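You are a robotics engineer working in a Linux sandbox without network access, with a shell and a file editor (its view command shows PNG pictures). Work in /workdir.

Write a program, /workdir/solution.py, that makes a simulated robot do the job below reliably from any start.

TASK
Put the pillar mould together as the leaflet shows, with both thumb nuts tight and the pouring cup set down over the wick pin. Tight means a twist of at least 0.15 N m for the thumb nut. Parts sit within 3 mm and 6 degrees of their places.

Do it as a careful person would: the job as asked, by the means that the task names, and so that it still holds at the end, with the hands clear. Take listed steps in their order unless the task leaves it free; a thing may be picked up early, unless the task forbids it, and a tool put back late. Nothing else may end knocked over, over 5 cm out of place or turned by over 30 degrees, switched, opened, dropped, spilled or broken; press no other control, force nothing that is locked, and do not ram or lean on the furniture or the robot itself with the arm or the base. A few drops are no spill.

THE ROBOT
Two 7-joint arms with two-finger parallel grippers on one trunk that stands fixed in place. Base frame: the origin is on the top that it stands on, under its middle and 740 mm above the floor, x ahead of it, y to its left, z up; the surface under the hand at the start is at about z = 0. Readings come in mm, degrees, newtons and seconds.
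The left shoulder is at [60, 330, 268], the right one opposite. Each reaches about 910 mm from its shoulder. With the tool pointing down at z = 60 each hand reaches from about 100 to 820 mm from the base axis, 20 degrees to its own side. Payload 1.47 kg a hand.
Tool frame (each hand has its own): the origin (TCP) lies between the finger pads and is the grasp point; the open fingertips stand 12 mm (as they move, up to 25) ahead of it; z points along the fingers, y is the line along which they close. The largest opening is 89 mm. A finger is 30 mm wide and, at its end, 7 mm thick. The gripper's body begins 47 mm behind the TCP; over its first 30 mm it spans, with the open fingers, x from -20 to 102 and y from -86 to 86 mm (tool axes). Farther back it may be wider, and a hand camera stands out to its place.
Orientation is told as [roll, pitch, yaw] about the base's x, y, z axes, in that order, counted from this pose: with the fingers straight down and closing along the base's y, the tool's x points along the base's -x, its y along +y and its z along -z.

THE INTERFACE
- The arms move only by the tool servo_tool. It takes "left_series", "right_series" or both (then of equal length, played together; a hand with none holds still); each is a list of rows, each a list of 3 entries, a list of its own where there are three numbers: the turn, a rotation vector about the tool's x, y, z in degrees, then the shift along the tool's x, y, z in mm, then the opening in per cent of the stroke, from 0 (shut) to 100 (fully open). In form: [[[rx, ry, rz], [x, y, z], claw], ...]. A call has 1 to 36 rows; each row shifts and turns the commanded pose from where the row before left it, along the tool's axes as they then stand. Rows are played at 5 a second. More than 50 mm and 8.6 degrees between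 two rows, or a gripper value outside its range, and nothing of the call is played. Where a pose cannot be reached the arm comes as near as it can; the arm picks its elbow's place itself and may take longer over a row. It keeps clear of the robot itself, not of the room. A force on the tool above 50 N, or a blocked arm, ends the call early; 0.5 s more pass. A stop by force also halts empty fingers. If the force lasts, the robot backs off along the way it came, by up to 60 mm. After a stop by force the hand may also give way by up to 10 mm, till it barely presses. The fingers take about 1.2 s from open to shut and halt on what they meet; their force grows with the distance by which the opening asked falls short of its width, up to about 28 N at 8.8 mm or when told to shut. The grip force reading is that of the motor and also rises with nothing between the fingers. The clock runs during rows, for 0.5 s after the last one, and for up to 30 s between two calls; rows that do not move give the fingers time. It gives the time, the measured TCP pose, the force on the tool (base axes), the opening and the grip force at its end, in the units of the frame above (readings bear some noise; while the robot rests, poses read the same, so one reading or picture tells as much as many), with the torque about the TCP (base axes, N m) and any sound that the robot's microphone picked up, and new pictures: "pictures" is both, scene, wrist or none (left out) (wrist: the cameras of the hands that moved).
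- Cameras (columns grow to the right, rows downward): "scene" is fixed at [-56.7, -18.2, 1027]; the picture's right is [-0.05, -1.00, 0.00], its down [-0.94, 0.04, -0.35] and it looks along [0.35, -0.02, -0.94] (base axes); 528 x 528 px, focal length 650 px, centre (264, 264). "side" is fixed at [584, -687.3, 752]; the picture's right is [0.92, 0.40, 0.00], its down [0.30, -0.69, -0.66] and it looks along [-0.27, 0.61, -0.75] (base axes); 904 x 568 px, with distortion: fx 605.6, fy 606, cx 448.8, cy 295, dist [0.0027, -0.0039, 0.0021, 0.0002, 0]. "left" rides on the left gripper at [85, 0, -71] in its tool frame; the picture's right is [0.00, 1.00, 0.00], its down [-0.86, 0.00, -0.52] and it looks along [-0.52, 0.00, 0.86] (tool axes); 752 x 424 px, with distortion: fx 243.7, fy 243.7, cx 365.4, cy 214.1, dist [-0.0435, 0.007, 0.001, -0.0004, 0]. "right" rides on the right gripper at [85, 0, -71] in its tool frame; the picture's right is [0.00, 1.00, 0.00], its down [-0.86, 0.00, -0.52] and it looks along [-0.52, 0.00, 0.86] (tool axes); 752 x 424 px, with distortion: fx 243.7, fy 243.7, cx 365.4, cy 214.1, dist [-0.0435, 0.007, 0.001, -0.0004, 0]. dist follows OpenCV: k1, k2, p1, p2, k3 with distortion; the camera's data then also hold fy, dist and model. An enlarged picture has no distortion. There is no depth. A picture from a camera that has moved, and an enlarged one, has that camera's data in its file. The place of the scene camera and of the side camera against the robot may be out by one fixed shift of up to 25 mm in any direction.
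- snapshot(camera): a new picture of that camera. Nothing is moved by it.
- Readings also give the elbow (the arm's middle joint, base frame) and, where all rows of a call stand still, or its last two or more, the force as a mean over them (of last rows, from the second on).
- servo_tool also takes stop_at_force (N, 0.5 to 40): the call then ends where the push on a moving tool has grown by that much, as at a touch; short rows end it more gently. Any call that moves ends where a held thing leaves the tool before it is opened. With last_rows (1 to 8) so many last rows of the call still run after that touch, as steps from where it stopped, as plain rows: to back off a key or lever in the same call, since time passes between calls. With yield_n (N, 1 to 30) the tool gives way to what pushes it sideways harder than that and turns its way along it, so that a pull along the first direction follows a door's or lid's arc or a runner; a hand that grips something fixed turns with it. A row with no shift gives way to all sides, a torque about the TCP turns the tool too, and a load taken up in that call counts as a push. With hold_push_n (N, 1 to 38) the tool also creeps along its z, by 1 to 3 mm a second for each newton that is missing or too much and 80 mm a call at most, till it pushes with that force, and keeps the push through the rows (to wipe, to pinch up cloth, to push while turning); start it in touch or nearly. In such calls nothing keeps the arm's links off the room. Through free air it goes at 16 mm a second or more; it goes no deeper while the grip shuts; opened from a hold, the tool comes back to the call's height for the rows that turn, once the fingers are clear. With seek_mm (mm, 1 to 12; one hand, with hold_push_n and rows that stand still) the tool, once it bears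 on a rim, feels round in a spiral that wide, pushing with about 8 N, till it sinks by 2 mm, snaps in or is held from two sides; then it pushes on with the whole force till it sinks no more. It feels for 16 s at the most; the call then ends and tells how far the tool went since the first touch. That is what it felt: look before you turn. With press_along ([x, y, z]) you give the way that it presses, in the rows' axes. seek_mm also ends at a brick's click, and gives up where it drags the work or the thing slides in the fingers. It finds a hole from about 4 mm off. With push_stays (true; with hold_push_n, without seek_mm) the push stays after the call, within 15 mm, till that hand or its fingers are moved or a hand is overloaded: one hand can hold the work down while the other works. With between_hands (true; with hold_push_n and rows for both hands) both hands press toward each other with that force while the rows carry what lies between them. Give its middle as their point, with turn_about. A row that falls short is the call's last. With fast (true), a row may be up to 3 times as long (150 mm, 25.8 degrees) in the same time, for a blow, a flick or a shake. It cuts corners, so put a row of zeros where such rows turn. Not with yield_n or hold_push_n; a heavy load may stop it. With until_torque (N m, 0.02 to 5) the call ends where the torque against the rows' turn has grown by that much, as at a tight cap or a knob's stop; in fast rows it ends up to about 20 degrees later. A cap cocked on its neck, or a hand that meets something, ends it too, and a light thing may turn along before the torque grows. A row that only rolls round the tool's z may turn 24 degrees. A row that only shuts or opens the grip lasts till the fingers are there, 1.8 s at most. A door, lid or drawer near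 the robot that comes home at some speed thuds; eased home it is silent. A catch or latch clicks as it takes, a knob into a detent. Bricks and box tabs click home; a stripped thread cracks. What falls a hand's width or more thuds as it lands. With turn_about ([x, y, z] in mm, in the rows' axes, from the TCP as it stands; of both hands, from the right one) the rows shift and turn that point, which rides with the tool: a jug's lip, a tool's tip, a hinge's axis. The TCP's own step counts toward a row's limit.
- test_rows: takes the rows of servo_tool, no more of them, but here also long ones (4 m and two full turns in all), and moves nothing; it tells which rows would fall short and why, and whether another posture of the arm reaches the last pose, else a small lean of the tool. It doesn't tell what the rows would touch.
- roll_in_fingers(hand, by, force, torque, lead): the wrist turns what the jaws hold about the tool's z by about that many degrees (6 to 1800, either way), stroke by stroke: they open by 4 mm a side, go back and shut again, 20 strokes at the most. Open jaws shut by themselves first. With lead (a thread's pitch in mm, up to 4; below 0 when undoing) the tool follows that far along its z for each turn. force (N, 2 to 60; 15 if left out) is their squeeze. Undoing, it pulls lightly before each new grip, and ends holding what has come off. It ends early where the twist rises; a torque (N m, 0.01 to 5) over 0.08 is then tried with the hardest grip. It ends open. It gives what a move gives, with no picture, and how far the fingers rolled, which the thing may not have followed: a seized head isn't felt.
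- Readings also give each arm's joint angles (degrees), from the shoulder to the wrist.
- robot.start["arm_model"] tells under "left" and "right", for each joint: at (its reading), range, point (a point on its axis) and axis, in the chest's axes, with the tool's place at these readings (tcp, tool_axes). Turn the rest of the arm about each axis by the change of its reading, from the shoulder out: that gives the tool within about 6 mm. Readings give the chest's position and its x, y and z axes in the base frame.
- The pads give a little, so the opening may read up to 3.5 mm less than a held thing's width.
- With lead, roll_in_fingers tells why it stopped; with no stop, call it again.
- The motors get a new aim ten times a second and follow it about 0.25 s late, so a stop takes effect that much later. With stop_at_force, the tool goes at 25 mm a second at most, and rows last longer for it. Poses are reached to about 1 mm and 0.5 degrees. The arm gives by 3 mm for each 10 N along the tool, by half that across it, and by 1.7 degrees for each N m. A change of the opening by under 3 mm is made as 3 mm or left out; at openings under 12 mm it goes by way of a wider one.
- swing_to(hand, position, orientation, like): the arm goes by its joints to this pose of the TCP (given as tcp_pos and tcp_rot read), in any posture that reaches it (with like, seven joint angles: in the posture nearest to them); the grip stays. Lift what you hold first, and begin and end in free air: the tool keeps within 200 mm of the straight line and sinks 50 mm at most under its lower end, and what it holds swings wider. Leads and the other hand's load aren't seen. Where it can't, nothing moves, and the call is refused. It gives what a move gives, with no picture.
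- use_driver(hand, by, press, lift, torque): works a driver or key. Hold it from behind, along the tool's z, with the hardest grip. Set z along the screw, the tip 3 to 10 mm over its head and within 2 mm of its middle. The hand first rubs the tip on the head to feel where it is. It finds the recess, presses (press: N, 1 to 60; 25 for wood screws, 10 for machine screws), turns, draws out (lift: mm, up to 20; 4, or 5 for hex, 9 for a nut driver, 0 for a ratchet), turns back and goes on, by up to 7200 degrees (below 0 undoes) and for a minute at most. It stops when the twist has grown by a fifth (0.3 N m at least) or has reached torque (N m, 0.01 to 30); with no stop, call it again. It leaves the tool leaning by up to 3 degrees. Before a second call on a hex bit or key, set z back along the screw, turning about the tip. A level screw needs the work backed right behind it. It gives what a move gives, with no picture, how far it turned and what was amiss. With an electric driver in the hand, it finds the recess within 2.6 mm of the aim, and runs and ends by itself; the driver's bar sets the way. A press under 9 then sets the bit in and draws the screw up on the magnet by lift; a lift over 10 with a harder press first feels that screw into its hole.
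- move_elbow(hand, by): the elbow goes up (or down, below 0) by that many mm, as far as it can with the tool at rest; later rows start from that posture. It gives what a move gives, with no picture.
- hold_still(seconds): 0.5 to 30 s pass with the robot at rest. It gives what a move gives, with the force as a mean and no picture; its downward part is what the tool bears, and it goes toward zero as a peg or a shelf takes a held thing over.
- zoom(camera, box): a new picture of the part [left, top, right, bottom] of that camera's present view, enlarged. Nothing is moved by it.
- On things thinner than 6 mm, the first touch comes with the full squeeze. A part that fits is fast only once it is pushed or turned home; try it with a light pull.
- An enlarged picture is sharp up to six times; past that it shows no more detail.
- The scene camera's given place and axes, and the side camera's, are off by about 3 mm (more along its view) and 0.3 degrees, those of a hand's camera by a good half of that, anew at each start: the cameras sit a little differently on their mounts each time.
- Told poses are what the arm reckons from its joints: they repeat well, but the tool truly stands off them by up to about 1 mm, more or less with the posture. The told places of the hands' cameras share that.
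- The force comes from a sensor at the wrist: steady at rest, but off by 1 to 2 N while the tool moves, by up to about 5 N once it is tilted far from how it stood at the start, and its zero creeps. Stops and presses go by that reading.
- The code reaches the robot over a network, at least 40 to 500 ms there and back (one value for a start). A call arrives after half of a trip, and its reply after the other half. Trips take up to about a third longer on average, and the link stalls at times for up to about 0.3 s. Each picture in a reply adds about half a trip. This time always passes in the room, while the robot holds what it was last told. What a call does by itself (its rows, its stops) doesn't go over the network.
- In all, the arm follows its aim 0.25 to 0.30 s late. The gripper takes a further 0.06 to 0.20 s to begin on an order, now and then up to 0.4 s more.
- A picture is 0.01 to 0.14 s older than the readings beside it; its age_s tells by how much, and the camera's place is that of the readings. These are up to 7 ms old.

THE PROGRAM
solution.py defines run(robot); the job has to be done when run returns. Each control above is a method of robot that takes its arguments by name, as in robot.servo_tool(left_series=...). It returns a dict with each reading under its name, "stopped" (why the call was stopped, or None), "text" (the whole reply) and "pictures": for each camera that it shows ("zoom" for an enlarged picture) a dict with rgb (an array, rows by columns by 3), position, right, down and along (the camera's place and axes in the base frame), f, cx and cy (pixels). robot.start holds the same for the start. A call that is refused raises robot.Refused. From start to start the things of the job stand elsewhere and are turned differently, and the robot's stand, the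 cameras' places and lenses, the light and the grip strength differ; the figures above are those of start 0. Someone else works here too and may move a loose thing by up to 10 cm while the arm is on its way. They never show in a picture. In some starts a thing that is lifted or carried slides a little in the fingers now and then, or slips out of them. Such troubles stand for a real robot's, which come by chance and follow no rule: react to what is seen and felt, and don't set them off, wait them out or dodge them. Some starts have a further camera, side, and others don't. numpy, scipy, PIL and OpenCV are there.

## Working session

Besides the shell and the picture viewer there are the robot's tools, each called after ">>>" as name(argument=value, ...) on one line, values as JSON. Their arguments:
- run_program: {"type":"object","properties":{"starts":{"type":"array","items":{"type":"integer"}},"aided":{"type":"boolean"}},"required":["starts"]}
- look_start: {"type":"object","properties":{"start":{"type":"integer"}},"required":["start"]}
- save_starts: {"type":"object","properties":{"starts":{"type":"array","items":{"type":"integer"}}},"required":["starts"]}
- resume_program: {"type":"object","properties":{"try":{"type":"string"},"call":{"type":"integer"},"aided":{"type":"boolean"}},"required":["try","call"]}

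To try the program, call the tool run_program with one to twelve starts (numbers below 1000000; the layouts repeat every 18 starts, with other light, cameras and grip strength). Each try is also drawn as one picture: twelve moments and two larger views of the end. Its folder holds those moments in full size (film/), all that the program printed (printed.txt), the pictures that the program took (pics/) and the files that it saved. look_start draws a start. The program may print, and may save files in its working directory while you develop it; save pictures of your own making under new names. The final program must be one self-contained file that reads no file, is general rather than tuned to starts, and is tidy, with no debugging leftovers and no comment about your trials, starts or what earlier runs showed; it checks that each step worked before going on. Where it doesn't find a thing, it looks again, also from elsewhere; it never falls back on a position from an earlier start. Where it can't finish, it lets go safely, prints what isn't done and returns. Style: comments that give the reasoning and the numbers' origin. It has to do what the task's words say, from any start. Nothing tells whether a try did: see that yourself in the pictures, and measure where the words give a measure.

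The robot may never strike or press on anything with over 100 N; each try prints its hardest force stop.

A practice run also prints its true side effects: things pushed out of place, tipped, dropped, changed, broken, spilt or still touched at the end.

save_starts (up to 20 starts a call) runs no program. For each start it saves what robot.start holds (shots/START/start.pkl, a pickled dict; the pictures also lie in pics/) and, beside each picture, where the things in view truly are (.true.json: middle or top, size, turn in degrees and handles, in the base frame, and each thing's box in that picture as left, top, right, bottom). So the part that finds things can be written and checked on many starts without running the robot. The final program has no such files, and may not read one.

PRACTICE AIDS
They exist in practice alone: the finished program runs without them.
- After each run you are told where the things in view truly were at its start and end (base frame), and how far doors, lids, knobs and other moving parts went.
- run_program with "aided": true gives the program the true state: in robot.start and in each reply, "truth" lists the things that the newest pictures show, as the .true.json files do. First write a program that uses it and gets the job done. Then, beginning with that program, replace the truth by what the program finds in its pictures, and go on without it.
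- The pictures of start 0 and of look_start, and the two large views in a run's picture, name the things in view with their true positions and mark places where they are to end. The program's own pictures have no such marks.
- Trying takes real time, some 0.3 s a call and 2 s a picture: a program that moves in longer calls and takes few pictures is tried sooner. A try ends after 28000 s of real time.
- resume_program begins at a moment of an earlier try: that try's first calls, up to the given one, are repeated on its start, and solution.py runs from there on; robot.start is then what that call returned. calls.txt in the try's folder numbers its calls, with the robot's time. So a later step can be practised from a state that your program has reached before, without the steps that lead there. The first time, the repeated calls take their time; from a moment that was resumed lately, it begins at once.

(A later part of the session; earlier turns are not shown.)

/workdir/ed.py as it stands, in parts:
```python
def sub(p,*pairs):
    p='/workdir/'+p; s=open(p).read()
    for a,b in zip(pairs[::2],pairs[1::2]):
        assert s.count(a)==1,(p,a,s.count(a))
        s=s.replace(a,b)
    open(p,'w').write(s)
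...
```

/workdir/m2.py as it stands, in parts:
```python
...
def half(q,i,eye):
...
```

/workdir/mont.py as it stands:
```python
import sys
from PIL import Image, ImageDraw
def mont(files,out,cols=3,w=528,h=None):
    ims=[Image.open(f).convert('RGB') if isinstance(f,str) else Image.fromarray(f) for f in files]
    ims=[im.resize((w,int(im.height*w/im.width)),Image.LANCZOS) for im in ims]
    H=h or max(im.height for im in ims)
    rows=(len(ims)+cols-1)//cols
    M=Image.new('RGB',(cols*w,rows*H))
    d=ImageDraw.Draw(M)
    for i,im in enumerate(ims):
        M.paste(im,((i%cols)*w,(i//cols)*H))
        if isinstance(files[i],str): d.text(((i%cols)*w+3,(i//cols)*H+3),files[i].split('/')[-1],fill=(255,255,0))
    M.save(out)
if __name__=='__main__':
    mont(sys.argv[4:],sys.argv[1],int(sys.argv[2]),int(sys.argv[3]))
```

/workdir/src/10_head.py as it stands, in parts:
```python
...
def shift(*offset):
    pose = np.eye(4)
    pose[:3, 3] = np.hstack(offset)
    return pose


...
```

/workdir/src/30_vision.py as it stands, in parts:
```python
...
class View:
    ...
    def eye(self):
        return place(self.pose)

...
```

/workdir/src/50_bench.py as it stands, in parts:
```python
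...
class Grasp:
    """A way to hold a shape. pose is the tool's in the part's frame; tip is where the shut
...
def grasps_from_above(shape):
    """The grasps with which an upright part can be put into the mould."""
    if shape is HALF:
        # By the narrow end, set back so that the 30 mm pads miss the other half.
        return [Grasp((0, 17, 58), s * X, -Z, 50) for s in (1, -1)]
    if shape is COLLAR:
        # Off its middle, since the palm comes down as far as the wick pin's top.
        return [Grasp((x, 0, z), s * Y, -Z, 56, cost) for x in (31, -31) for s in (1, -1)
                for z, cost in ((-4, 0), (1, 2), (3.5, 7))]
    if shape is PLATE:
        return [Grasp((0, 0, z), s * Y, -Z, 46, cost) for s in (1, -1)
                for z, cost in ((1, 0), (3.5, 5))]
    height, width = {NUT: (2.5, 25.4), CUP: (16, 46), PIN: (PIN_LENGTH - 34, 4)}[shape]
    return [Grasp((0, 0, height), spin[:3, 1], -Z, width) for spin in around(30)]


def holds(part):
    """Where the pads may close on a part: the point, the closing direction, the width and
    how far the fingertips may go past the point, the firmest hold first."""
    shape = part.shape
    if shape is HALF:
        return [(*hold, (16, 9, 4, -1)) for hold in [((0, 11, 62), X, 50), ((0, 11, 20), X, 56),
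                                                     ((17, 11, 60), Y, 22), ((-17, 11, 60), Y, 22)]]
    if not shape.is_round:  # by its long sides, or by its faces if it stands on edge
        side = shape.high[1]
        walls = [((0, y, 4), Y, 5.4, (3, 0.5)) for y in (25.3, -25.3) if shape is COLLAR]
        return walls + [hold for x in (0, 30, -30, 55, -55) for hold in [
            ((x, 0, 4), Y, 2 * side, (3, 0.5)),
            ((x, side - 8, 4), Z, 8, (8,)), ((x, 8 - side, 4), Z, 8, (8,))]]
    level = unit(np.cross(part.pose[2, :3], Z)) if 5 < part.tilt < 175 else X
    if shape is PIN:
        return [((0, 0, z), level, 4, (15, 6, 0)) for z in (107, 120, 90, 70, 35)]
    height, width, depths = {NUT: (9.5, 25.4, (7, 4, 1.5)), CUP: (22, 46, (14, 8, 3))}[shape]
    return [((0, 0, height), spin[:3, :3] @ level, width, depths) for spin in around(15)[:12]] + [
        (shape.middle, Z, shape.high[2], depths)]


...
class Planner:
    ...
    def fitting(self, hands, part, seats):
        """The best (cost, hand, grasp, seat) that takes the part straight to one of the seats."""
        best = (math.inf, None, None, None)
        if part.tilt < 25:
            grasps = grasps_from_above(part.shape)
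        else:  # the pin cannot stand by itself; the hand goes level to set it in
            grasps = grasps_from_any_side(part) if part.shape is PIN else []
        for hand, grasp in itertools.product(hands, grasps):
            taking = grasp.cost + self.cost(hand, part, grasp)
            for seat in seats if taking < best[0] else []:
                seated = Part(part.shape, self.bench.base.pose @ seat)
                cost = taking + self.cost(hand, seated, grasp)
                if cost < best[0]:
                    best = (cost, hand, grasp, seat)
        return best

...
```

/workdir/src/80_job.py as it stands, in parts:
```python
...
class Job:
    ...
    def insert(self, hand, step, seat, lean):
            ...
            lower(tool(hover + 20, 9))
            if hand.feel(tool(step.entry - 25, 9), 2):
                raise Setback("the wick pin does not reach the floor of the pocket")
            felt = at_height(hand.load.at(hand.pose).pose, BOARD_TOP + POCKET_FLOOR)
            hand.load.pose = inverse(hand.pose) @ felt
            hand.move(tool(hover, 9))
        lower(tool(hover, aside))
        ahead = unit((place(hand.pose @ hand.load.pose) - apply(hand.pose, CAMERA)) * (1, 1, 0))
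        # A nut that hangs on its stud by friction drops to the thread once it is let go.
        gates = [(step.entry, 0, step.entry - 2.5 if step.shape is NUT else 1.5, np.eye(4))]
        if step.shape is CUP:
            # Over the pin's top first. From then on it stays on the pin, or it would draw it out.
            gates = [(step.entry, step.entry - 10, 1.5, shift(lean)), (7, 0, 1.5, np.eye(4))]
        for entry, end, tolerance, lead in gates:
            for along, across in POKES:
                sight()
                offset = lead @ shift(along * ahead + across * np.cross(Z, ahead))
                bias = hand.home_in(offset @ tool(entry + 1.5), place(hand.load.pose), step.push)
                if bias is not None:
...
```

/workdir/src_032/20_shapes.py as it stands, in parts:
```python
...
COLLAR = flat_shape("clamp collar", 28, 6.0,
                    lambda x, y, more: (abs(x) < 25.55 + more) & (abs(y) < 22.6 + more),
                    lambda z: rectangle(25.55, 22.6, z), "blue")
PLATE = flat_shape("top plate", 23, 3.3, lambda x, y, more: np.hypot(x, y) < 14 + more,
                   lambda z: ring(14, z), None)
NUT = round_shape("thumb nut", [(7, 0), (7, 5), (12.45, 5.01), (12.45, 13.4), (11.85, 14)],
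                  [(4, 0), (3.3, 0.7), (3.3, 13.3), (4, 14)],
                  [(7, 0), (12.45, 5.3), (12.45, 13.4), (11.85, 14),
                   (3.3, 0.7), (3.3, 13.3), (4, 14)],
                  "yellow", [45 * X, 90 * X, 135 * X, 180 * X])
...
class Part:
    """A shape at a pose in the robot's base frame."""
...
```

View /workdir/runs/046_start43/film/08_623s.png

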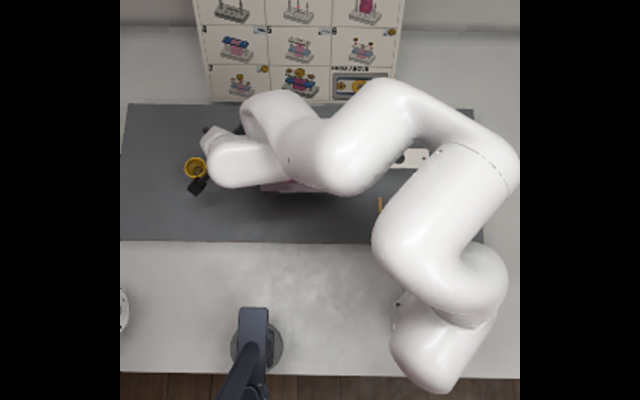

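```bash
cd /workdir && ls runs/046_start43/pics | grep -E "^(38[0-9]|39[0-3]|37[0-9])_" | tr '\n' ' '; cat vt.py | head -30; sed -n 1,400p src/70_scout.py
```

```text
377_right.json 377_right.png 379_left.json 379_left.png 380_zoom.json 380_zoom.png 381_right.json 381_right.png 382_left.json 382_left.png 383_zoom.json 383_zoom.png 384_zoom.json 384_zoom.png 385_zoom.json 385_zoom.png 386_zoom.json 386_zoom.png 387_zoom.json 387_zoom.png 388_zoom.json 388_zoom.png 393_zoom.json 393_zoom.png """offline tools: F=Fits(run); F.show([n..],out); F.views(n)"""
import sys,time,pickle,glob
exec(''.join(open(f).read()+'\n' for f in sorted(glob.glob('/workdir/src/[1-8]*.py'))))
import dev
from mont import mont
np.set_printoptions(precision=2,suppress=True,linewidth=200)
SH={s.name:s for s in (BASE,HALF,COLLAR,PLATE,NUT,CUP,PIN,STAND,BAR)}
def overlay(view,parts,others=()):
    im=np.clip(view.rgb,0,255).astype(np.uint8).copy()
    for part in parts:
        e=Edges(part,view,[o for o in (*others,*parts) if o is not part],0.7,False)
        if not len(e.local): continue
        for a,o in zip(view.project(apply(part.pose,e.local)),e.hits(part.pose)): cv2.circle(im,(int(a[0]*8),int(a[1]*8)),9,(0,255,0) if o else (255,0,0),-1,cv2.LINE_AA,3)
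    return im
def desc(p): return f"{p.shape.name} mid {p.middle.round(2)} yaw {heading(p.pose[:3,0]):.2f} tilt {p.tilt:.2f} axis {p.axis.round(2)}"
def rundir(r):
    r,_,s=str(r).partition('_'); return glob.glob(f'/workdir/runs/{int(r):03d}_start{s or chr(42)}')[0]
class Fits:
    def __init__(s,r):
        s.V,S=pickle.load(open(rundir(r)+'/fits.pkl','rb')); s.S={f['n']:f for f in S}
    def view(s,i,fix=None):
        pic,name,tool,width,gain,call=s.V[i]; pic=dict(pic); pic['rgb']=cv2.imdecode(pic['rgb'],1)
        c=Camera(name)
        if fix is not None: c.fix=fix
        return View(pic,c,tool,width,gain)
    def get(s,n):
        f=s.S[n]; sh=SH[f['shape']]
        return Part(sh,f['pose']),Part(sh,f['out']),[s.view(i,b) for i,a,b in f['views']],[Part(SH[a],p) for a,p in f['others']],f
    def show(s,ns,out='/workdir/v/f.png',cols=2,w=600,crop=True):
        ims=[]
# ----------------------------------------------------------------------------------------
# The leaflet's steps
# ----------------------------------------------------------------------------------------

class Step:
    """One part of the leaflet. seats are its equally good poses in the base's frame; entry is
    how far above its seat it first meets the mould; push is the force that seats it."""

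    def __init__(self, name, shape, seats, entry, push):
        self.name, self.shape, self.seats, self.entry, self.push = name, shape, seats, entry, push


def at_level(z, step, x=0.0):
    """Seats at z above the pocket's floor, turned in steps of so many degrees."""
    return [shift(x, 0, POCKET_FLOOR + z) @ spin for spin in around(step)]


HOLE_DEPTH = 15.0    # of the pin's hole, as felt with the pin
THREAD_LENGTH = 6.5  # a nut drops freely to this far above the plate, as counted in turns
# The pocket is 1.2 mm wider than both halves; they share that play.
HALF_SEATS = [seat @ shift(0, 0.25, 0) for seat in at_level(0, 180)]
# The collar lies on the halves' shoulders, the plate on their tops, the cup 7 deep in the plate.
STEPS = [
    Step("wick pin", PIN, at_level(-HOLE_DEPTH, 30), HOLE_DEPTH, 4),
    Step("first mould half", HALF, HALF_SEATS, 8, 8),
    Step("second mould half", HALF, HALF_SEATS, 8, 8),
    Step("clamp collar", COLLAR, at_level(40, 180), 40, 8),
    Step("top plate", PLATE, at_level(80, 180), 23, 8),
    Step("first thumb nut", NUT, at_level(88 + THREAD_LENGTH, 30, STUD_SPAN), 8.5, 10),
    Step("second thumb nut", NUT, at_level(88 + THREAD_LENGTH, 30, -STUD_SPAN), 8.5, 10),
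    Step("pouring cup", CUP, at_level(81, 30), 29, 4),
]


# ----------------------------------------------------------------------------------------
# Finding things
# ----------------------------------------------------------------------------------------

class Scout:
    """Keeps the picture of the bench up to date."""

    def __init__(self, rig):
        self.rig, self.bench, self.hands = rig, rig.bench, rig.hands
        self.disproved = []  # parts as they were wrongly thought to lie
        self.patches = []    # (colour, place) of what the last survey could not make out
        self.vain_hunts = 0

    def look_out(self, lookout):
        # A hand that has reached across to the other's side has to make way first.
        for hand in sorted(self.hands, key=lambda hand: hand.side * hand.pose[1, 3]):
            self.rig.travel(hand, hand.own(*lookout))
            if hand.claw < 100:  # shut fingers stand in the middle of the picture
                hand.set_opening(STROKE)
        return {hand: hand.look_around() for hand in self.hands}

    @staticmethod
    def likely_places(model, views, area):
        """The best few (hand, guess) for a part that is known by its edges alone."""
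        guesses = [(score, hand, guess) for hand, view in views.items()
                   for score, guess in poses_by_edges(model, view, area)]
        for _, hand, guess in sorted(guesses, key=lambda item: -item[0])[:5]:
            yield hand, guess

    def find_base(self):
        """Make sure that the base is where it was, or else find it."""
        bench, model = self.bench, Part(BASE, shift(0, 0, BOARD_TOP))
        for lookout in LOOKOUTS:
            views = self.look_out(lookout)
            for hand, guess in itertools.chain(
                    [(hand, bench.base) for hand in views if bench.base],
                    self.likely_places(model, views, (160, -350, 600, 350))):
                stack = [Part(step.shape, guess.pose @ seat) for step, seat in bench.fitted.items()]
                base, share = fit(guess, [hand.look_at(guess.corners, 20)], RESTING, 8, stack)
                if share > 0.5:
                    bench.set_base(resting(BASE, turn(Z, heading(base.pose[:3, 0])), base.middle,
                                           BOARD_TOP))
                    return
        raise GiveUp("the mould base is not to be seen")

    def calibrate(self, hand):
        """Find how the camera sits on the hand, from three sides of the base, which stays put."""
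        views = self.rig.look_round(hand, self.bench.base.skin[::20], 8)
        if len(views) < 3:
            raise Setback(f"the {hand.name} hand does not get round the mould base")
        base, share = fit(self.bench.base, views, LEVEL, 8, calibrate=hand.camera)
        if share < 0.6:
            hand.camera.fix = np.eye(4)
            raise Setback("the pictures of the base do not agree")
        self.bench.set_base(base)

    def sight_base(self, hand, *on_it):
        """Measure the base from where the hand is: it may have been shifted, and the arm's
        small errors vary with its posture."""
        bench = self.bench
        view = hand.look_at(bench.base.skin[::20], 8)
        held = [hand.load.at(view.tool)] if hand.load else []
        others = [*bench.parts(without=bench.base), *held, *on_it]
        base, share = fit(bench.base, [view], LEVEL, 3, others)
        if share < 0.8:
            base, share = max((base, share), fit(bench.base, [view], LEVEL, 12, others),
                              key=lambda result: result[1])
        if share < 0.5:
            raise Setback("the mould base is not where it was")
        bench.set_base(base)
        return view

    def look_over_mould(self):
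        """Bring the nearer hand to where it sees the mould well, unless one is there."""
        middle = self.bench.base.middle
        hand = min(self.hands, key=lambda hand: math.dist(place(hand.pose), middle))
        if math.dist(place(hand.pose), (*middle[:2], 195)) > 70 or hand.pose[2, 2] > -0.95:
            return self.rig.go_across(hand, middle, hand.pose)
        return hand

    def sight_pin(self):
        """The wick pin, which may lean by 2 degrees in its hole, and two views of it."""
        bench, hand = self.bench, self.look_over_mould()
        first, first_base = self.sight_base(hand), bench.base.pose
        views = [first, self.sight_base(self.rig.go_across(hand, bench.base.middle, hand.pose))]
        first.told = bench.base.pose @ inverse(first_base) @ first.told  # both agree on the base
        foot, others = place(bench.in_mould(STEPS[0]).pose), bench.parts(without=STEPS[0])
        pin, _ = max((fit(Part(PIN, shift(foot) @ turn(X, a) @ turn(Y, b)), views,
                          (0.1, 0.1, 0.1, 0.7, 0.7, 0.1), 2.2, others, frame=shift(foot))
                      for a, b in itertools.product((0, 0.9, -0.9, 1.8, -1.8), repeat=2)
                      if math.hypot(a, b) < 2.2),
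                     key=lambda result: result[1])
        return pin, views

    def pin_is_down(self):
        """Whether the wick pin ends where it should, and not a hole's depth higher."""
        pin, views = self.sight_pin()
        others = self.bench.parts(without=STEPS[0])
        high, _ = fit(pin.moved(shift(HOLE_DEPTH * pin.axis)), views, (1,) * 6, 1.8, others)
        found = [Edges(high, view, others, 0.7, False) for view in views]
        beyond = np.concatenate([edges.hits(high.pose)[edges.local[:, 2] > PIN_LENGTH - 11]
                                 for edges in found])
        return beyond.sum() < 0.75 * max(len(beyond), 20)

    def missing(self, shape):
        return (sum(step.shape is shape for step in STEPS)
                - sum(part.shape is shape for part in self.bench.parts()))

    def survey(self):
        """Find the loose parts, from one lookout after the other till none is missing."""
        known, self.bench.loose, self.patches = self.bench.loose, [], []
        for lookout in LOOKOUTS:
            views = self.look_out(lookout)
            known = [part for part in known if not self.recognise(part, views)]
            self.patches += [(part.shape.colour, part.middle) for part in known]
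            self.find_stand(views)
            self.find_coloured(views)
            self.find_plate(views)
            if not any(self.missing(step.shape) for step in STEPS):
                return

    def review(self, part, views, reach):
        """A part's pose after new views, and the share of its edges that these bear out."""
        others = self.bench.parts(without=part)
        found, share = refit(part, part.views + views, reach, others)
        if part.views:
            found.views, share = part.views, fit(found, views, (0.5,) * 6, 1.8, others)[1]
        return found, share

    def recognise(self, part, views):
        """Whether the part is seen to lie as it did; it is then noted."""
        for hand in sorted(views, key=lambda hand: math.dist(views[hand].eye, part.middle)):
            if self.missing(part.shape):
                found, share = self.review(part, [hand.look_at(part.corners, 10)], 4)
                if share > (0.6 if part.shape is PIN else 0.75):
                    self.note(found)
                    return True
        return False

    def fits_in(self, part):
        """Whether there is room for the part there, above the table and beside the known ones."""
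        return self.bench.buries(part.skin).mean() < 0.3 and not any(
            other.shape is part.shape and math.dist(other.middle, part.middle) < 10
            for other in self.bench.parts())

    def note(self, part):
        """Add a part to the loose ones, unless that place is taken by a known one."""
        bench = self.bench
        if not self.missing(part.shape) or not self.fits_in(part):
            return
        if part.shape in (PIN, COLLAR, PLATE) and part.tilt > 90:  # both ways up are alike
            part.turn_over()
        part.pose = bench.bedded(part)
        bench.loose.append(part)
        if part.shape in (COLLAR, PLATE) and not bench.fitted:  # these are laid out on two bars
            for x in (42, -42):
                bar = Part(BAR, at_height(levelled(part).pose @ shift(x, 0, 0), BOARD_TOP))
                if all(math.dist(bar.middle, prop.middle) > 10 for prop in bench.props):
                    bench.props.append(bar)

    def glimpse(self, part):
        """Note a part that one picture suggests, unless a closer look has disproved that before."""
        if any(other.shape is part.shape and math.dist(other.middle, part.middle) < 15
               for other in self.disproved):
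            self.patches.append((part.shape.colour, part.middle))
        else:
            self.note(part)

    def search_area(self):
        x, y = place(self.bench.site)[:2]
        return 60, y - 480, x + 240, y + 480

    def find_stand(self, views):
        """Find the wick pin in its stand, 3 mm above the board. The stand is fixed to that."""
        def holds_pin(stand):
            return self.recognise(Part(PIN, stand.pose @ shift(0, 0, 3)), views)

        props, model = self.bench.props, Part(STAND, shift(0, 0, BOARD_TOP))
        known = [prop for prop in props if prop.shape is STAND]
        if known:
            holds_pin(known[0])
        elif self.missing(PIN):
            for hand, guess in self.likely_places(model, views, self.search_area()):
                stand, share = fit(guess, [hand.look_at(guess.corners, 20)], LEVEL, 6)
                props.append(stand)  # it hides the pin's foot
                if share > 0.6 and holds_pin(stand):
                    return
                props.remove(stand)

    def find_coloured(self, views):
        bench = self.bench
        for shapes, z in (([HALF], 40), ([COLLAR], 20), ([NUT, CUP], 20)):
            tried = []
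            while any(map(self.missing, shapes)):
                spots = [(math.dist(point, view.eye), hand, point) for hand, view in views.items()
                         for point, area in blobs(view, shapes[0].colour, z, bench.parts())
                         if area > 100 and bench.may_hold_a_part(point)
                         and all(h is not hand or math.dist(point, p) > 10 for h, p in tried)]
                if not spots:
                    break
                _, hand, point = min(spots, key=lambda spot: spot[0])
                tried.append((hand, point))
                view = hand.look_at(point, shapes[-1].radius + 25)
                part, score = max((pose_by_colour(shape, [view], point[:2], bench.support,
                                                  bench.parts()) for shape in shapes),
                                  key=lambda result: result[1])
                if score > 0.62:
                    self.glimpse(part)
                else:
                    self.patches.append((shapes[0].colour, point))

    def find_plate(self, views):
        """The plate is as grey as the board, so it is known by its edges alone."""
        if not self.missing(PLATE):
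            return
        model = Part(PLATE, shift(0, 0, BOARD_TOP + 4))  # on its bars or on the board
        for hand, guess in self.likely_places(model, views, self.search_area()):
            if self.missing(PLATE):
                part, share = fit(guess, [hand.look_at(guess.corners, 20)], (10, 10, 6, 2, 2, 10),
                                  6, self.bench.parts())
                if share > 0.6:
                    self.glimpse(part)

    def examine(self, shape, spot, radius, guesses=()):
        """Look all round a spot for a part that may lie any way at all, and then all round
        what is found there, more closely. True if that shows the part."""
        known, points, margin = self.bench.parts(), [np.r_[spot[:2], 40]], radius
        for least_share in (0.5, 0.6):
            spot, views = np.mean(points, axis=0), []
            for hand in sorted(self.hands, key=lambda hand: -hand.side * spot[1]):
                if len(views) < 2:
                    views += self.rig.look_round(hand, points, margin)
            if len(views) < 2:
                return False
            guesses = [*guesses, *search(shape, views, self.bench, spot, radius)]
            results = [refit(guess, views, 4, known) for guess in guesses if self.fits_in(guess)]
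            for part, share in sorted(results, key=lambda result: -result[1]):
                part, ends = slid_along(part, views, known) if shape is PIN else (part, True)
                if ends and share > least_share and self.bench.bears(part):
                    break
            else:
                return False
            points, margin, radius, guesses = part.corners, 25, shape.radius + 25, [part]
        part, _ = refit(part, views, 2, known)
        part.views = views
        self.note(part)
        return part in self.bench.loose

    def hunt(self, shape):
        """Search closely where a part was lost, where its colour shows, and then everywhere."""
        bench, searched = self.bench, []
        spots = [hand.lost_at for hand in self.hands if hand.lost_at is not None]
        for hand in self.hands:
            hand.lost_at = None
        spots += [point for colour, point in self.patches if colour == shape.colour]
        spots += [apply(bench.site, (x, y, 0))
                  for y in (0, -170) for x in (0, 180, -180, 360, -360)]
        for spot in spots:
            if all(math.dist(spot[:2], other[:2]) > 50 for other in searched):
                searched.append(spot)
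                if self.examine(shape, spot, 125):
                    return
        self.vain_hunts += 1
        self.disproved.clear()

    def confirm(self, part, views, reach):
        """Refine a loose part's pose from close views. If they leave doubt, the part is looked
        for anew from all round, and False returned."""
        found, share = self.review(part, views, reach)
        # A part may be taken to lie tilted, and three in four of its edges still agree.
        if share > (0.5 if part.views or part.shape is PIN else 0.72 if found.tilt < 5 else 0.82):
            part.pose = self.bench.bedded(found)
            return True
        if part.views:  # it was made out well before, so the viewpoint may be at fault
            for hand in self.hands:
                hand.shunned.append(views[-1].tool)
        self.doubt(part, found)
        return False

    def doubt(self, part, guess):
        """Forget how a loose part was thought to lie, and find it anew from all round."""
        self.bench.loose.remove(part)
        if not self.examine(part.shape, part.middle, part.shape.radius + 50, [guess]):
            self.disproved.append(part)
            raise Setback(f"the {part.shape.name} is not where it was")

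    def sight_load(self, hand):
        """Measure how the load sits in the fingers now: it may have slid or pivoted."""
        load = hand.load
        skin = load.at(hand.pose).skin[::10]
        view = hand.look_at([skin, skin - 15 * Z], 8)
        pads, held = view.tool @ shift(0, 0, 15), view.tool @ load.pose @ load.squash()
        # A long thin pin looks the same at any depth, so it gets less leeway.
        spread = (0.3, 1, 0.3, 0.5, 0.1, 0.1) if load.shape is PIN else (3, 1, 3, 0.5, 5, 0.5)
        guesses = [(held, 1)] + [
            (shift(-drop * Z) @ pads @ turn(Y, angle) @ inverse(pads) @ held, 4)
            for angle in (0, 10, -10, 22, -22) for drop in (0, 5, -5, 10, -10, 17, 24)]
        best, best_share = None, 0.45
        for guess, reach in guesses:
            part, share = fit(Part(load.shape, guess), [view], spread, reach, self.bench.parts(),
                              frame=pads)
            if share > best_share + 0.03:
                best, best_share = part, share
            if share > 0.78:
                break
        if best:
            load.pose = inverse(view.tool) @ best.pose @ inverse(load.squash())
        elif load.shape is not PIN:  # held crosswise, the pin hides behind the fingers
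            raise Setback(f"the {load.shape.name} is not in the fingers as it should be")

    def inspect(self, step, seat):
        """Check that the step's part is on that seat, and keep account of it.

        The limits leave a third of the task's 3 mm and 6 degrees to the pictures' error.
        """
        bench, hand = self.bench, self.look_over_mould()
        bench.fitted.pop(step, None)
        with contextlib.suppress(Setback):  # a part that lies askew on the mould hides the base
            self.sight_base(hand, Part(step.shape, bench.base.pose @ seat))
        guess, others = Part(step.shape, bench.base.pose @ seat), bench.parts()
        views = [hand.look_at(guess.corners, 10)]
        for attempt in range(3):
            if attempt == 1:
                views.append(self.rig.look_across(hand, guess, hand.pose))
            if attempt == 2:
                part, share = fit(guess, views, FREE, 12, others)
            elif step.shape is PIN:
                part, share = refit(guess, views, 3, others)
            else:
                part, share = fit(guess, views, (2, 2, 2, 2, 2, 2), 3, others)
            if step.shape is NUT:  # it may sit anywhere on its thread
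                top = step.seats[0][2, 3]
                seat = at_height(seat, np.clip(part.pose[2, 3] - BOARD_TOP,
                                               top - THREAD_LENGTH, top))
            nominal = Part(step.shape, bench.base.pose @ seat)
            error = rotation_vector(inverse(nominal.pose) @ part.pose)[:3 - step.shape.is_round]
            limit = 3 if step.shape is PIN else 2  # the cup will set a leaning pin upright
            if (share > 0.6 and math.dist(part.middle, nominal.middle) < limit
                    and np.linalg.norm(error) < 4):
                bench.fitted[step] = seat
                return True
        if share > 0.6:
            self.note(part)
        return False
```

```bash
cd /workdir && python3 vt.py 46_43 167,169,186,188 2>&1 | tail -8 | cut -c1-200
```

```text
(no output)
```

View /workdir/v/f.png

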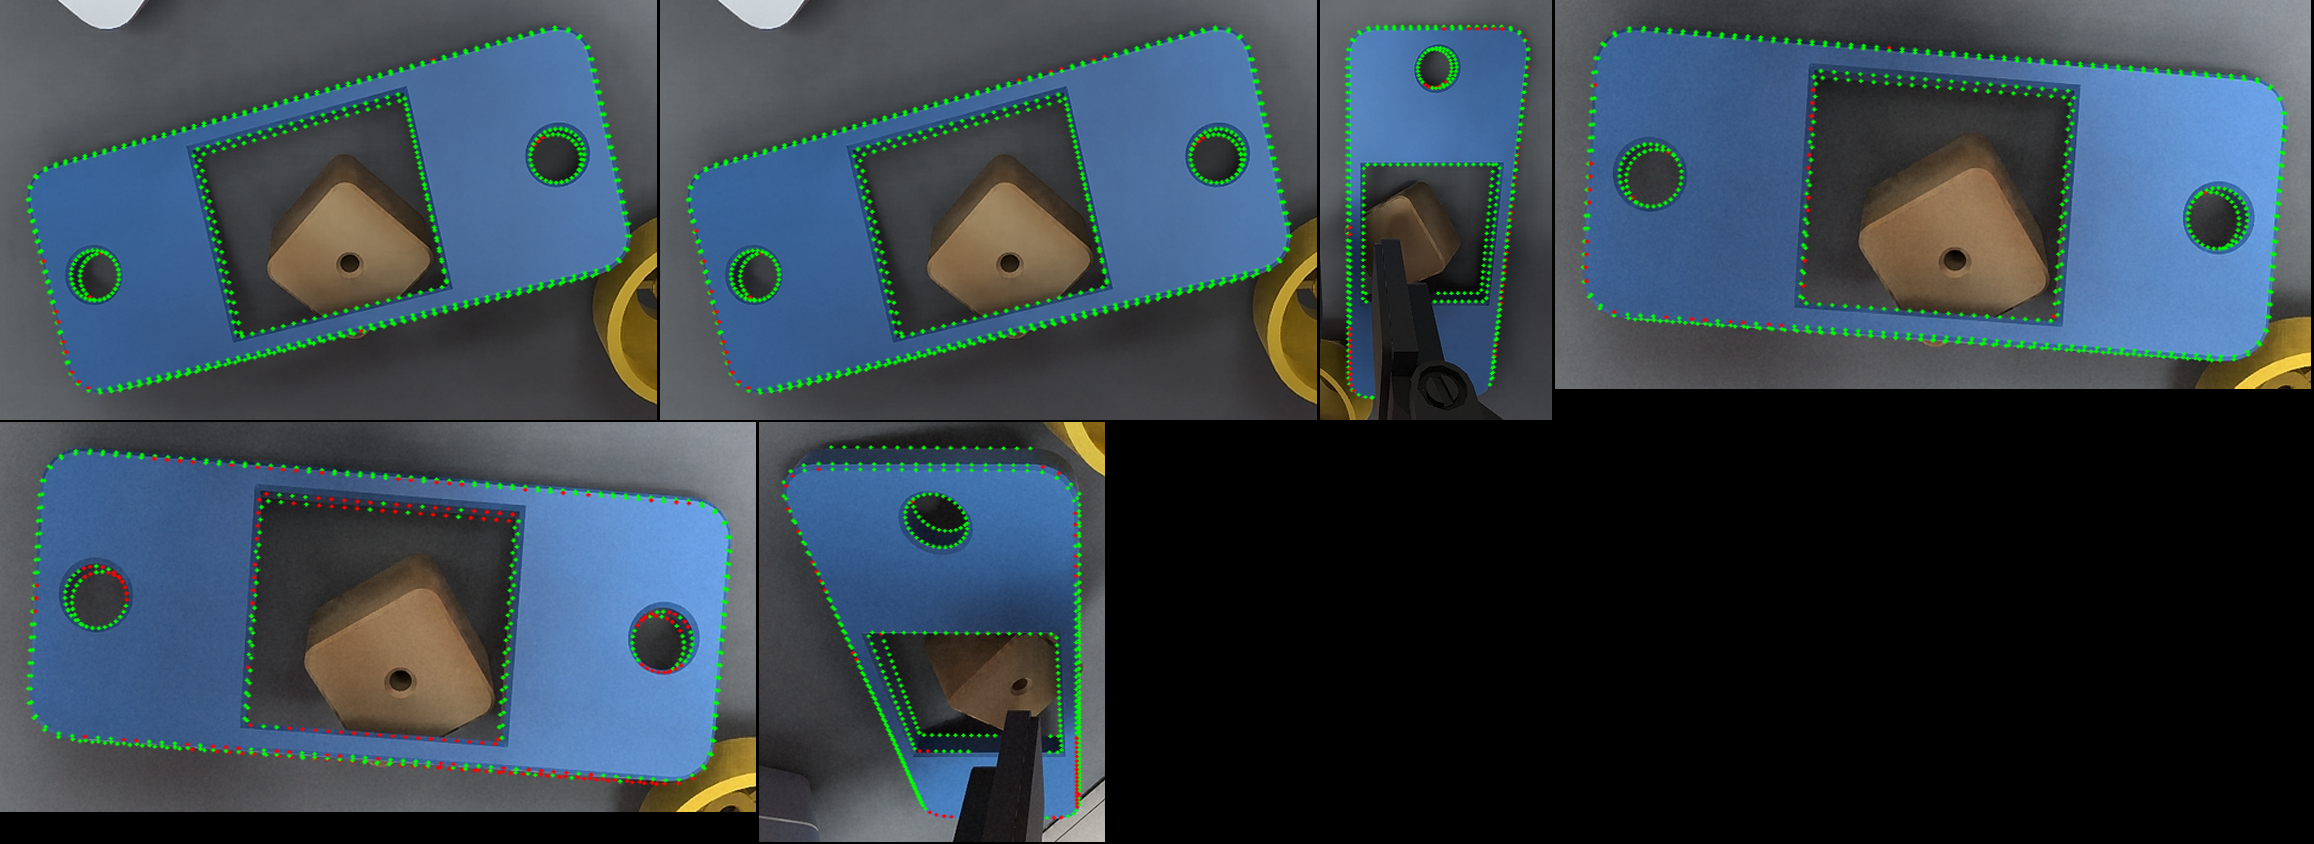

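```bash
cd /workdir && rm -rf src_046 && cp -r src src_046 && cat > e.py <<'EOF'
from ed import *
sub('src/50_bench.py',
'''    if shape is COLLAR:
        # Off its middle, since the palm comes down as far as the wick pin's top.
        return [Grasp((x, 0, z), s * Y, -Z, 56, cost) for x in (31, -31) for s in (1, -1)
                for z, cost in ((-4, 0), (1, 2), (3.5, 7))]
    if shape is PLATE:
        return [Grasp((0, 0, z), s * Y, -Z, 46, cost) for s in (1, -1)
                for z, cost in ((1, 0), (3.5, 5))]
''',
'''    if not shape.is_round:
        # A thin part is held the more safely, the farther the fingertips reach below it. The
        # collar is taken off its middle, since the palm comes down as far as the wick pin's top.
        return [Grasp((x, 0, z), s * Y, -Z, 2 * shape.high[1], cost)
                for x in ((31, -31) if shape is COLLAR else (0,)) for s in (1, -1)
                for z, cost in ((-4, 0), (1, 3), (3.5, 8))]
''',
'''        walls = [((0, y, 4), Y, 5.4, (3, 0.5)) for y in (25.3, -25.3) if shape is COLLAR]
        return walls + [hold for x in (0, 30, -30, 55, -55) for hold in [
''',
'''        # The collar also with one finger in its window.
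        walls = [hold for s in (1, -1) if shape is COLLAR for hold in [
            ((0, 25.3 * s, 4), Y, 5.4, (3, 0.5)), ((46.8 * s, 0, 4), X, 42.4, (3, 0.5))]]
        return walls + [hold for x in (0, 30, -30, 55, -55) for hold in [
''',
'''        for hand, grasp in itertools.product(hands, grasps):
            taking = grasp.cost + self.cost(hand, part, grasp)
            for seat in seats if taking < best[0] else []:
                seated = Part(part.shape, self.bench.base.pose @ seat)
''',
'''        # The fingers pass the halves by only 1 mm with the plate, but the studs guide it by then.
        guided = shift(0, 0, 15 * (part.shape is PLATE))
        for hand, grasp in itertools.product(hands, grasps):
            taking = grasp.cost + self.cost(hand, part, grasp)
            for seat in seats if taking < best[0] else []:
                seated = Part(part.shape, guided @ self.bench.base.pose @ seat)
''')
sub('src/80_job.py',
'''        # A nut that hangs on its stud by friction drops to the thread once it is let go.
        gates = [(step.entry, 0, step.entry - 2.5 if step.shape is NUT else 1.5, np.eye(4))]
''',
'''        # A nut that hangs on its stud by friction slides down to the thread once it is let go,
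        # and the plate to its seat if a fingertip below it has caught on a half.
        gates = [(step.entry, 0, {NUT: 6, PLATE: 5.5}.get(step.shape, 1.5), np.eye(4))]
''')
EOF
python3 e.py && ./D '{}' 0 5; awk 'length>100' src/*.py
```

```text
2727 lines
```

>>> run_program(starts=[47,48,49,50,52,53,54,55], aided=true)

```text
start 47: the program ran to its end; ended at 394 s after 274 calls; force stops 0; side effects: none; picture: runs/047_start47/film.png
truly, at the start (base frame, mm): wick pin middle [363.0, 180.0, 75.0], turned -90.0 degrees; mould half middle [193.0, 333.0, 49.0], turned -169.0 degrees; mould half middle [204.0, 236.0, 49.0], turned 120.0 degrees; clamp collar middle [248.0, -190.0, 21.0], turned -90.0 degrees; top plate middle [353.0, -190.0, 21.0], turned -90.0 degrees; pouring cup middle [436.0, 338.0, 25.0], turned 70.0 degrees; thumb nut middle [405.0, -110.0, 16.0], turned 71.0 degrees; thumb nut middle [410.0, -196.0, 16.0], turned 103.0 degrees; mould base middle [313.0, 30.0, 70.0], turned -90.0 degrees; pillar mould leaflet middle [596.0, 6.0, 133.0], turned -89.0 degrees; grey work board middle [323.0, 30.0, 17.0], turned -90.0 degrees
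truly, at the end (base frame, mm): wick pin middle [313.0, 30.0, 75.0], turned -120.0 degrees; mould half middle [325.0, 30.0, 67.0], turned -90.0 degrees; mould half middle [302.0, 30.0, 67.0], turned 90.0 degrees; clamp collar middle [314.0, 30.0, 71.0], turned -90.0 degrees; top plate middle [313.0, 30.0, 111.0], turned 90.0 degrees; pouring cup middle [436.0, 338.0, 25.0], turned 70.0 degrees; thumb nut middle [405.0, -110.0, 16.0], turned 71.0 degrees; thumb nut middle [410.0, -196.0, 16.0], turned 103.0 degrees
The mould is put together, both nuts are tight and the cup is on.
cpu 26 pictures 66 calls 274

start 48: the program ran to its end; ended at 317 s after 232 calls; force stops 0; side effects: none; picture: runs/047_start48/film.png
truly, at the start (base frame, mm): wick pin middle [413.0, 230.0, 75.0], turned -90.0 degrees; mould half middle [270.0, 27.0, 49.0], turned 123.0 degrees; mould half middle [253.0, 205.0, 49.0], turned 62.0 degrees; clamp collar middle [298.0, -140.0, 21.0], turned -90.0 degrees; top plate middle [403.0, -140.0, 21.0], turned -90.0 degrees; pouring cup middle [478.0, 404.0, 25.0], turned 75.0 degrees; thumb nut middle [461.0, 31.0, 16.0], turned -3.0 degrees; thumb nut middle [331.0, -247.0, 16.0], turned 114.0 degrees; mould base middle [363.0, 80.0, 70.0], turned -90.0 degrees; grey work board middle [373.0, 80.0, 17.0], turned -90.0 degrees; pillar mould leaflet middle [640.0, 80.0, 133.0], turned -90.0 degrees
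truly, at the end (base frame, mm): wick pin middle [363.0, 80.0, 75.0], turned -90.0 degrees; mould half middle [374.0, 80.0, 67.0], turned -90.0 degrees; mould half middle [352.0, 80.0, 67.0], turned 90.0 degrees; clamp collar middle [363.0, 80.0, 71.0], turned -90.0 degrees; top plate middle [363.0, 80.0, 111.0], turned 90.0 degrees; pouring cup middle [478.0, 404.0, 25.0], turned 75.0 degrees; thumb nut middle [461.0, 31.0, 16.0], turned -3.0 degrees; thumb nut middle [331.0, -247.0, 16.0], turned 114.0 degrees
The mould is put together, both nuts are tight and the cup is on.
cpu 22 pictures 62 calls 232

start 49: the program ran to its end; ended at 318 s after 231 calls; force stops 0; side effects: none; picture: runs/047_start49/film.png
truly, at the start (base frame, mm): wick pin middle [413.0, 30.0, 75.0], turned -90.0 degrees; mould half middle [250.0, 44.0, 49.0], turned -134.0 degrees; mould half middle [261.0, -30.0, 49.0], turned 138.0 degrees; clamp collar middle [298.0, -340.0, 21.0], turned -90.0 degrees; top plate middle [403.0, -340.0, 21.0], turned -90.0 degrees; pouring cup middle [356.0, 197.0, 25.0], turned -131.0 degrees; thumb nut middle [514.0, -170.0, 16.0], turned -23.0 degrees; thumb nut middle [531.0, -376.0, 16.0], turned 132.0 degrees; pillar mould leaflet middle [640.0, -120.0, 133.0], turned -90.0 degrees; mould base middle [363.0, -120.0, 70.0], turned -90.0 degrees; grey work board middle [373.0, -120.0, 17.0], turned -90.0 degrees
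truly, at the end (base frame, mm): wick pin middle [362.0, -121.0, 75.0], turned -90.0 degrees; mould half middle [374.0, -120.0, 67.0], turned -90.0 degrees; mould half middle [352.0, -119.0, 67.0], turned 90.0 degrees; clamp collar middle [363.0, -120.0, 71.0], turned 90.0 degrees; top plate middle [363.0, -119.0, 111.0], turned -90.0 degrees; pouring cup middle [356.0, 197.0, 25.0], turned -131.0 degrees; thumb nut middle [514.0, -170.0, 16.0], turned -23.0 degrees; thumb nut middle [531.0, -376.0, 16.0], turned 132.0 degrees
The mould is put together, both nuts are tight and the cup is on.
cpu 22 pictures 63 calls 231

start 50: the program ran to its end; ended at 459 s after 270 calls; force stops 0; side effects: none; picture: runs/047_start50/film.png
truly, at the start (base frame, mm): wick pin middle [363.0, 230.0, 75.0], turned -90.0 degrees; mould half middle [185.0, 273.0, 49.0], turned -46.0 degrees; mould half middle [167.0, 145.0, 49.0], turned -90.0 degrees; clamp collar middle [248.0, -140.0, 21.0], turned -90.0 degrees; top plate middle [353.0, -140.0, 21.0], turned -90.0 degrees; pouring cup middle [374.0, 393.0, 25.0], turned -141.0 degrees; thumb nut middle [412.0, 14.0, 16.0], turned -101.0 degrees; thumb nut middle [434.0, -247.0, 16.0], turned -142.0 degrees; pillar mould leaflet middle [595.0, 103.0, 133.0], turned -89.0 degrees; mould base middle [313.0, 80.0, 70.0], turned -90.0 degrees; grey work board middle [323.0, 80.0, 17.0], turned -90.0 degrees
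truly, at the end (base frame, mm): wick pin middle [313.0, 80.0, 75.0], turned -106.0 degrees; mould half middle [323.0, 80.0, 67.0], turned -90.0 degrees; mould half middle [301.0, 80.0, 67.0], turned 90.0 degrees; clamp collar middle [313.0, 80.0, 71.0], turned -90.0 degrees; top plate middle [313.0, 80.0, 111.0], turned -90.0 degrees; pouring cup middle [374.0, 393.0, 25.0], turned -141.0 degrees; thumb nut middle [412.0, 14.0, 16.0], turned -101.0 degrees; thumb nut middle [434.0, -247.0, 16.0], turned -142.0 degrees
The mould is put together, both nuts are tight and the cup is on.
cpu 24 pictures 68 calls 270

start 52: the program ran to its end; ended at 344 s after 232 calls; force stops 0; side effects: none; picture: runs/047_start52/film.png
truly, at the start (base frame, mm): wick pin middle [363.0, 130.0, 75.0], turned -90.0 degrees; mould half middle [205.0, 46.0, 49.0], turned 154.0 degrees; mould half middle [186.0, 189.0, 49.0], turned -45.0 degrees; clamp collar middle [248.0, -240.0, 21.0], turned -90.0 degrees; top plate middle [353.0, -240.0, 21.0], turned -90.0 degrees; pouring cup middle [410.0, 225.0, 25.0], turned -105.0 degrees; thumb nut middle [447.0, -15.0, 16.0], turned 105.0 degrees; thumb nut middle [471.0, -273.0, 16.0], turned 17.0 degrees; pillar mould leaflet middle [601.0, -59.0, 133.0], turned -90.0 degrees; mould base middle [313.0, -20.0, 70.0], turned -90.0 degrees; grey work board middle [323.0, -20.0, 17.0], turned -90.0 degrees
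truly, at the end (base frame, mm): wick pin middle [315.0, -19.0, 75.0], turned -120.0 degrees; mould half middle [302.0, -20.0, 67.0], turned 90.0 degrees; mould half middle [325.0, -20.0, 67.0], turned -90.0 degrees; clamp collar middle [313.0, -20.0, 71.0], turned -90.0 degrees; top plate middle [314.0, -20.0, 111.0], turned -90.0 degrees; pouring cup middle [410.0, 225.0, 25.0], turned -105.0 degrees; thumb nut middle [447.0, -15.0, 16.0], turned 105.0 degrees; thumb nut middle [471.0, -273.0, 16.0], turned 17.0 degrees
The mould is put together, both nuts are tight and the cup is on.
cpu 21 pictures 62 calls 232

start 53: the program ran to its end; ended at 446 s after 330 calls; force stops 0; side effects: none; picture: runs/047_start53/film.png
truly, at the start (base frame, mm): wick pin middle [363.0, 80.0, 75.0], turned -90.0 degrees; mould half middle [266.0, 268.0, 49.0], turned 75.0 degrees; mould half middle [172.0, -18.0, 49.0], turned 160.0 degrees; clamp collar middle [248.0, -290.0, 21.0], turned -90.0 degrees; top plate middle [353.0, -290.0, 21.0], turned -90.0 degrees; pouring cup middle [274.0, 169.0, 25.0], turned 178.0 degrees; thumb nut middle [435.0, -76.0, 16.0], turned 118.0 degrees; thumb nut middle [357.0, -392.0, 16.0], turned -23.0 degrees; mould base middle [313.0, -70.0, 70.0], turned -90.0 degrees; pillar mould leaflet middle [594.0, -70.0, 133.0], turned -89.0 degrees; grey work board middle [323.0, -70.0, 17.0], turned -90.0 degrees
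truly, at the end (base frame, mm): wick pin middle [313.0, -70.0, 75.0], turned -120.0 degrees; mould half middle [324.0, -70.0, 67.0], turned -90.0 degrees; mould half middle [302.0, -70.0, 67.0], turned 90.0 degrees; clamp collar middle [313.0, -70.0, 71.0], turned -90.0 degrees; top plate middle [313.0, -69.0, 111.0], turned 90.0 degrees; pouring cup middle [274.0, 169.0, 25.0], turned 178.0 degrees; thumb nut middle [435.0, -76.0, 16.0], turned 118.0 degrees; thumb nut middle [357.0, -392.0, 16.0], turned -23.0 degrees
Setback while trying to fit the first mould half: the mould half has slipped out of the fingers.
Setback while trying to fit the second mould half: the left arm has no posture for a pose.
Setback while trying to fit the second mould half: the left arm has no posture for a pose.
Setback while trying to fit the second mould half: the mould half has slipped out of the fingers.
The mould is put together, both nuts are tight and the cup is on.
cpu 35 pictures 101 calls 330

start 54: the program ran to its end; ended at 369 s after 231 calls; force stops 0; side effects: none; picture: runs/047_start54/film.png
truly, at the start (base frame, mm): wick pin middle [413.0, 80.0, 75.0], turned -90.0 degrees; mould half middle [295.0, 269.0, 49.0], turned 142.0 degrees; mould half middle [234.0, -104.0, 49.0], turned -166.0 degrees; clamp collar middle [298.0, -290.0, 21.0], turned -90.0 degrees; top plate middle [403.0, -290.0, 21.0], turned -90.0 degrees; pouring cup middle [461.0, 184.0, 25.0], turned 28.0 degrees; thumb nut middle [457.0, -33.0, 16.0], turned 145.0 degrees; thumb nut middle [491.0, -408.0, 16.0], turned 124.0 degrees; mould base middle [363.0, -70.0, 70.0], turned -90.0 degrees; pillar mould leaflet middle [646.0, -57.0, 133.0], turned -90.0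 degrees; grey work board middle [373.0, -70.0, 17.0], turned -90.0 degrees
truly, at the end (base frame, mm): wick pin middle [363.0, -70.0, 75.0], turned -120.0 degrees; mould half middle [352.0, -70.0, 67.0], turned 90.0 degrees; mould half middle [374.0, -71.0, 67.0], turned -90.0 degrees; clamp collar middle [364.0, -71.0, 71.0], turned -90.0 degrees; top plate middle [363.0, -70.0, 111.0], turned -90.0 degrees; pouring cup middle [461.0, 184.0, 25.0], turned 28.0 degrees; thumb nut middle [457.0, -33.0, 16.0], turned 145.0 degrees; thumb nut middle [491.0, -408.0, 16.0], turned 124.0 degrees
The mould is put together, both nuts are tight and the cup is on.
cpu 22 pictures 62 calls 231

start 55: the program ran to its end; ended at 345 s after 253 calls; force stops 0; side effects: none; picture: runs/047_start55/film.png
truly, at the start (base frame, mm): wick pin middle [413.0, 180.0, 75.0], turned -90.0 degrees; mould half middle [223.0, -45.0, 49.0], turned -137.0 degrees; mould half middle [224.0, 248.0, 49.0], turned 103.0 degrees; clamp collar middle [298.0, -190.0, 21.0], turned -90.0 degrees; top plate middle [403.0, -190.0, 21.0], turned -90.0 degrees; pouring cup middle [349.0, 339.0, 25.0], turned -142.0 degrees; thumb nut middle [495.0, -86.0, 16.0], turned -179.0 degrees; thumb nut middle [540.0, -253.0, 12.0], turned 96.0 degrees; mould base middle [363.0, 30.0, 70.0], turned -90.0 degrees; pillar mould leaflet middle [649.0, 34.0, 133.0], turned -90.0 degrees; grey work board middle [373.0, 30.0, 17.0], turned -90.0 degrees
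truly, at the end (base frame, mm): wick pin middle [363.0, 32.0, 75.0], turned -120.0 degrees; mould half middle [374.0, 30.0, 67.0], turned -90.0 degrees; mould half middle [352.0, 30.0, 67.0], turned 90.0 degrees; clamp collar middle [363.0, 30.0, 71.0], turned -90.0 degrees; top plate middle [363.0, 30.0, 111.0], turned -90.0 degrees; pouring cup middle [349.0, 339.0, 25.0], turned -142.0 degrees; thumb nut middle [495.0, -86.0, 16.0], turned -179.0 degrees; thumb nut middle [540.0, -253.0, 12.0], turned 97.0 degrees
The mould is put together, both nuts are tight and the cup is on.
cpu 23 pictures 64 calls 253
```

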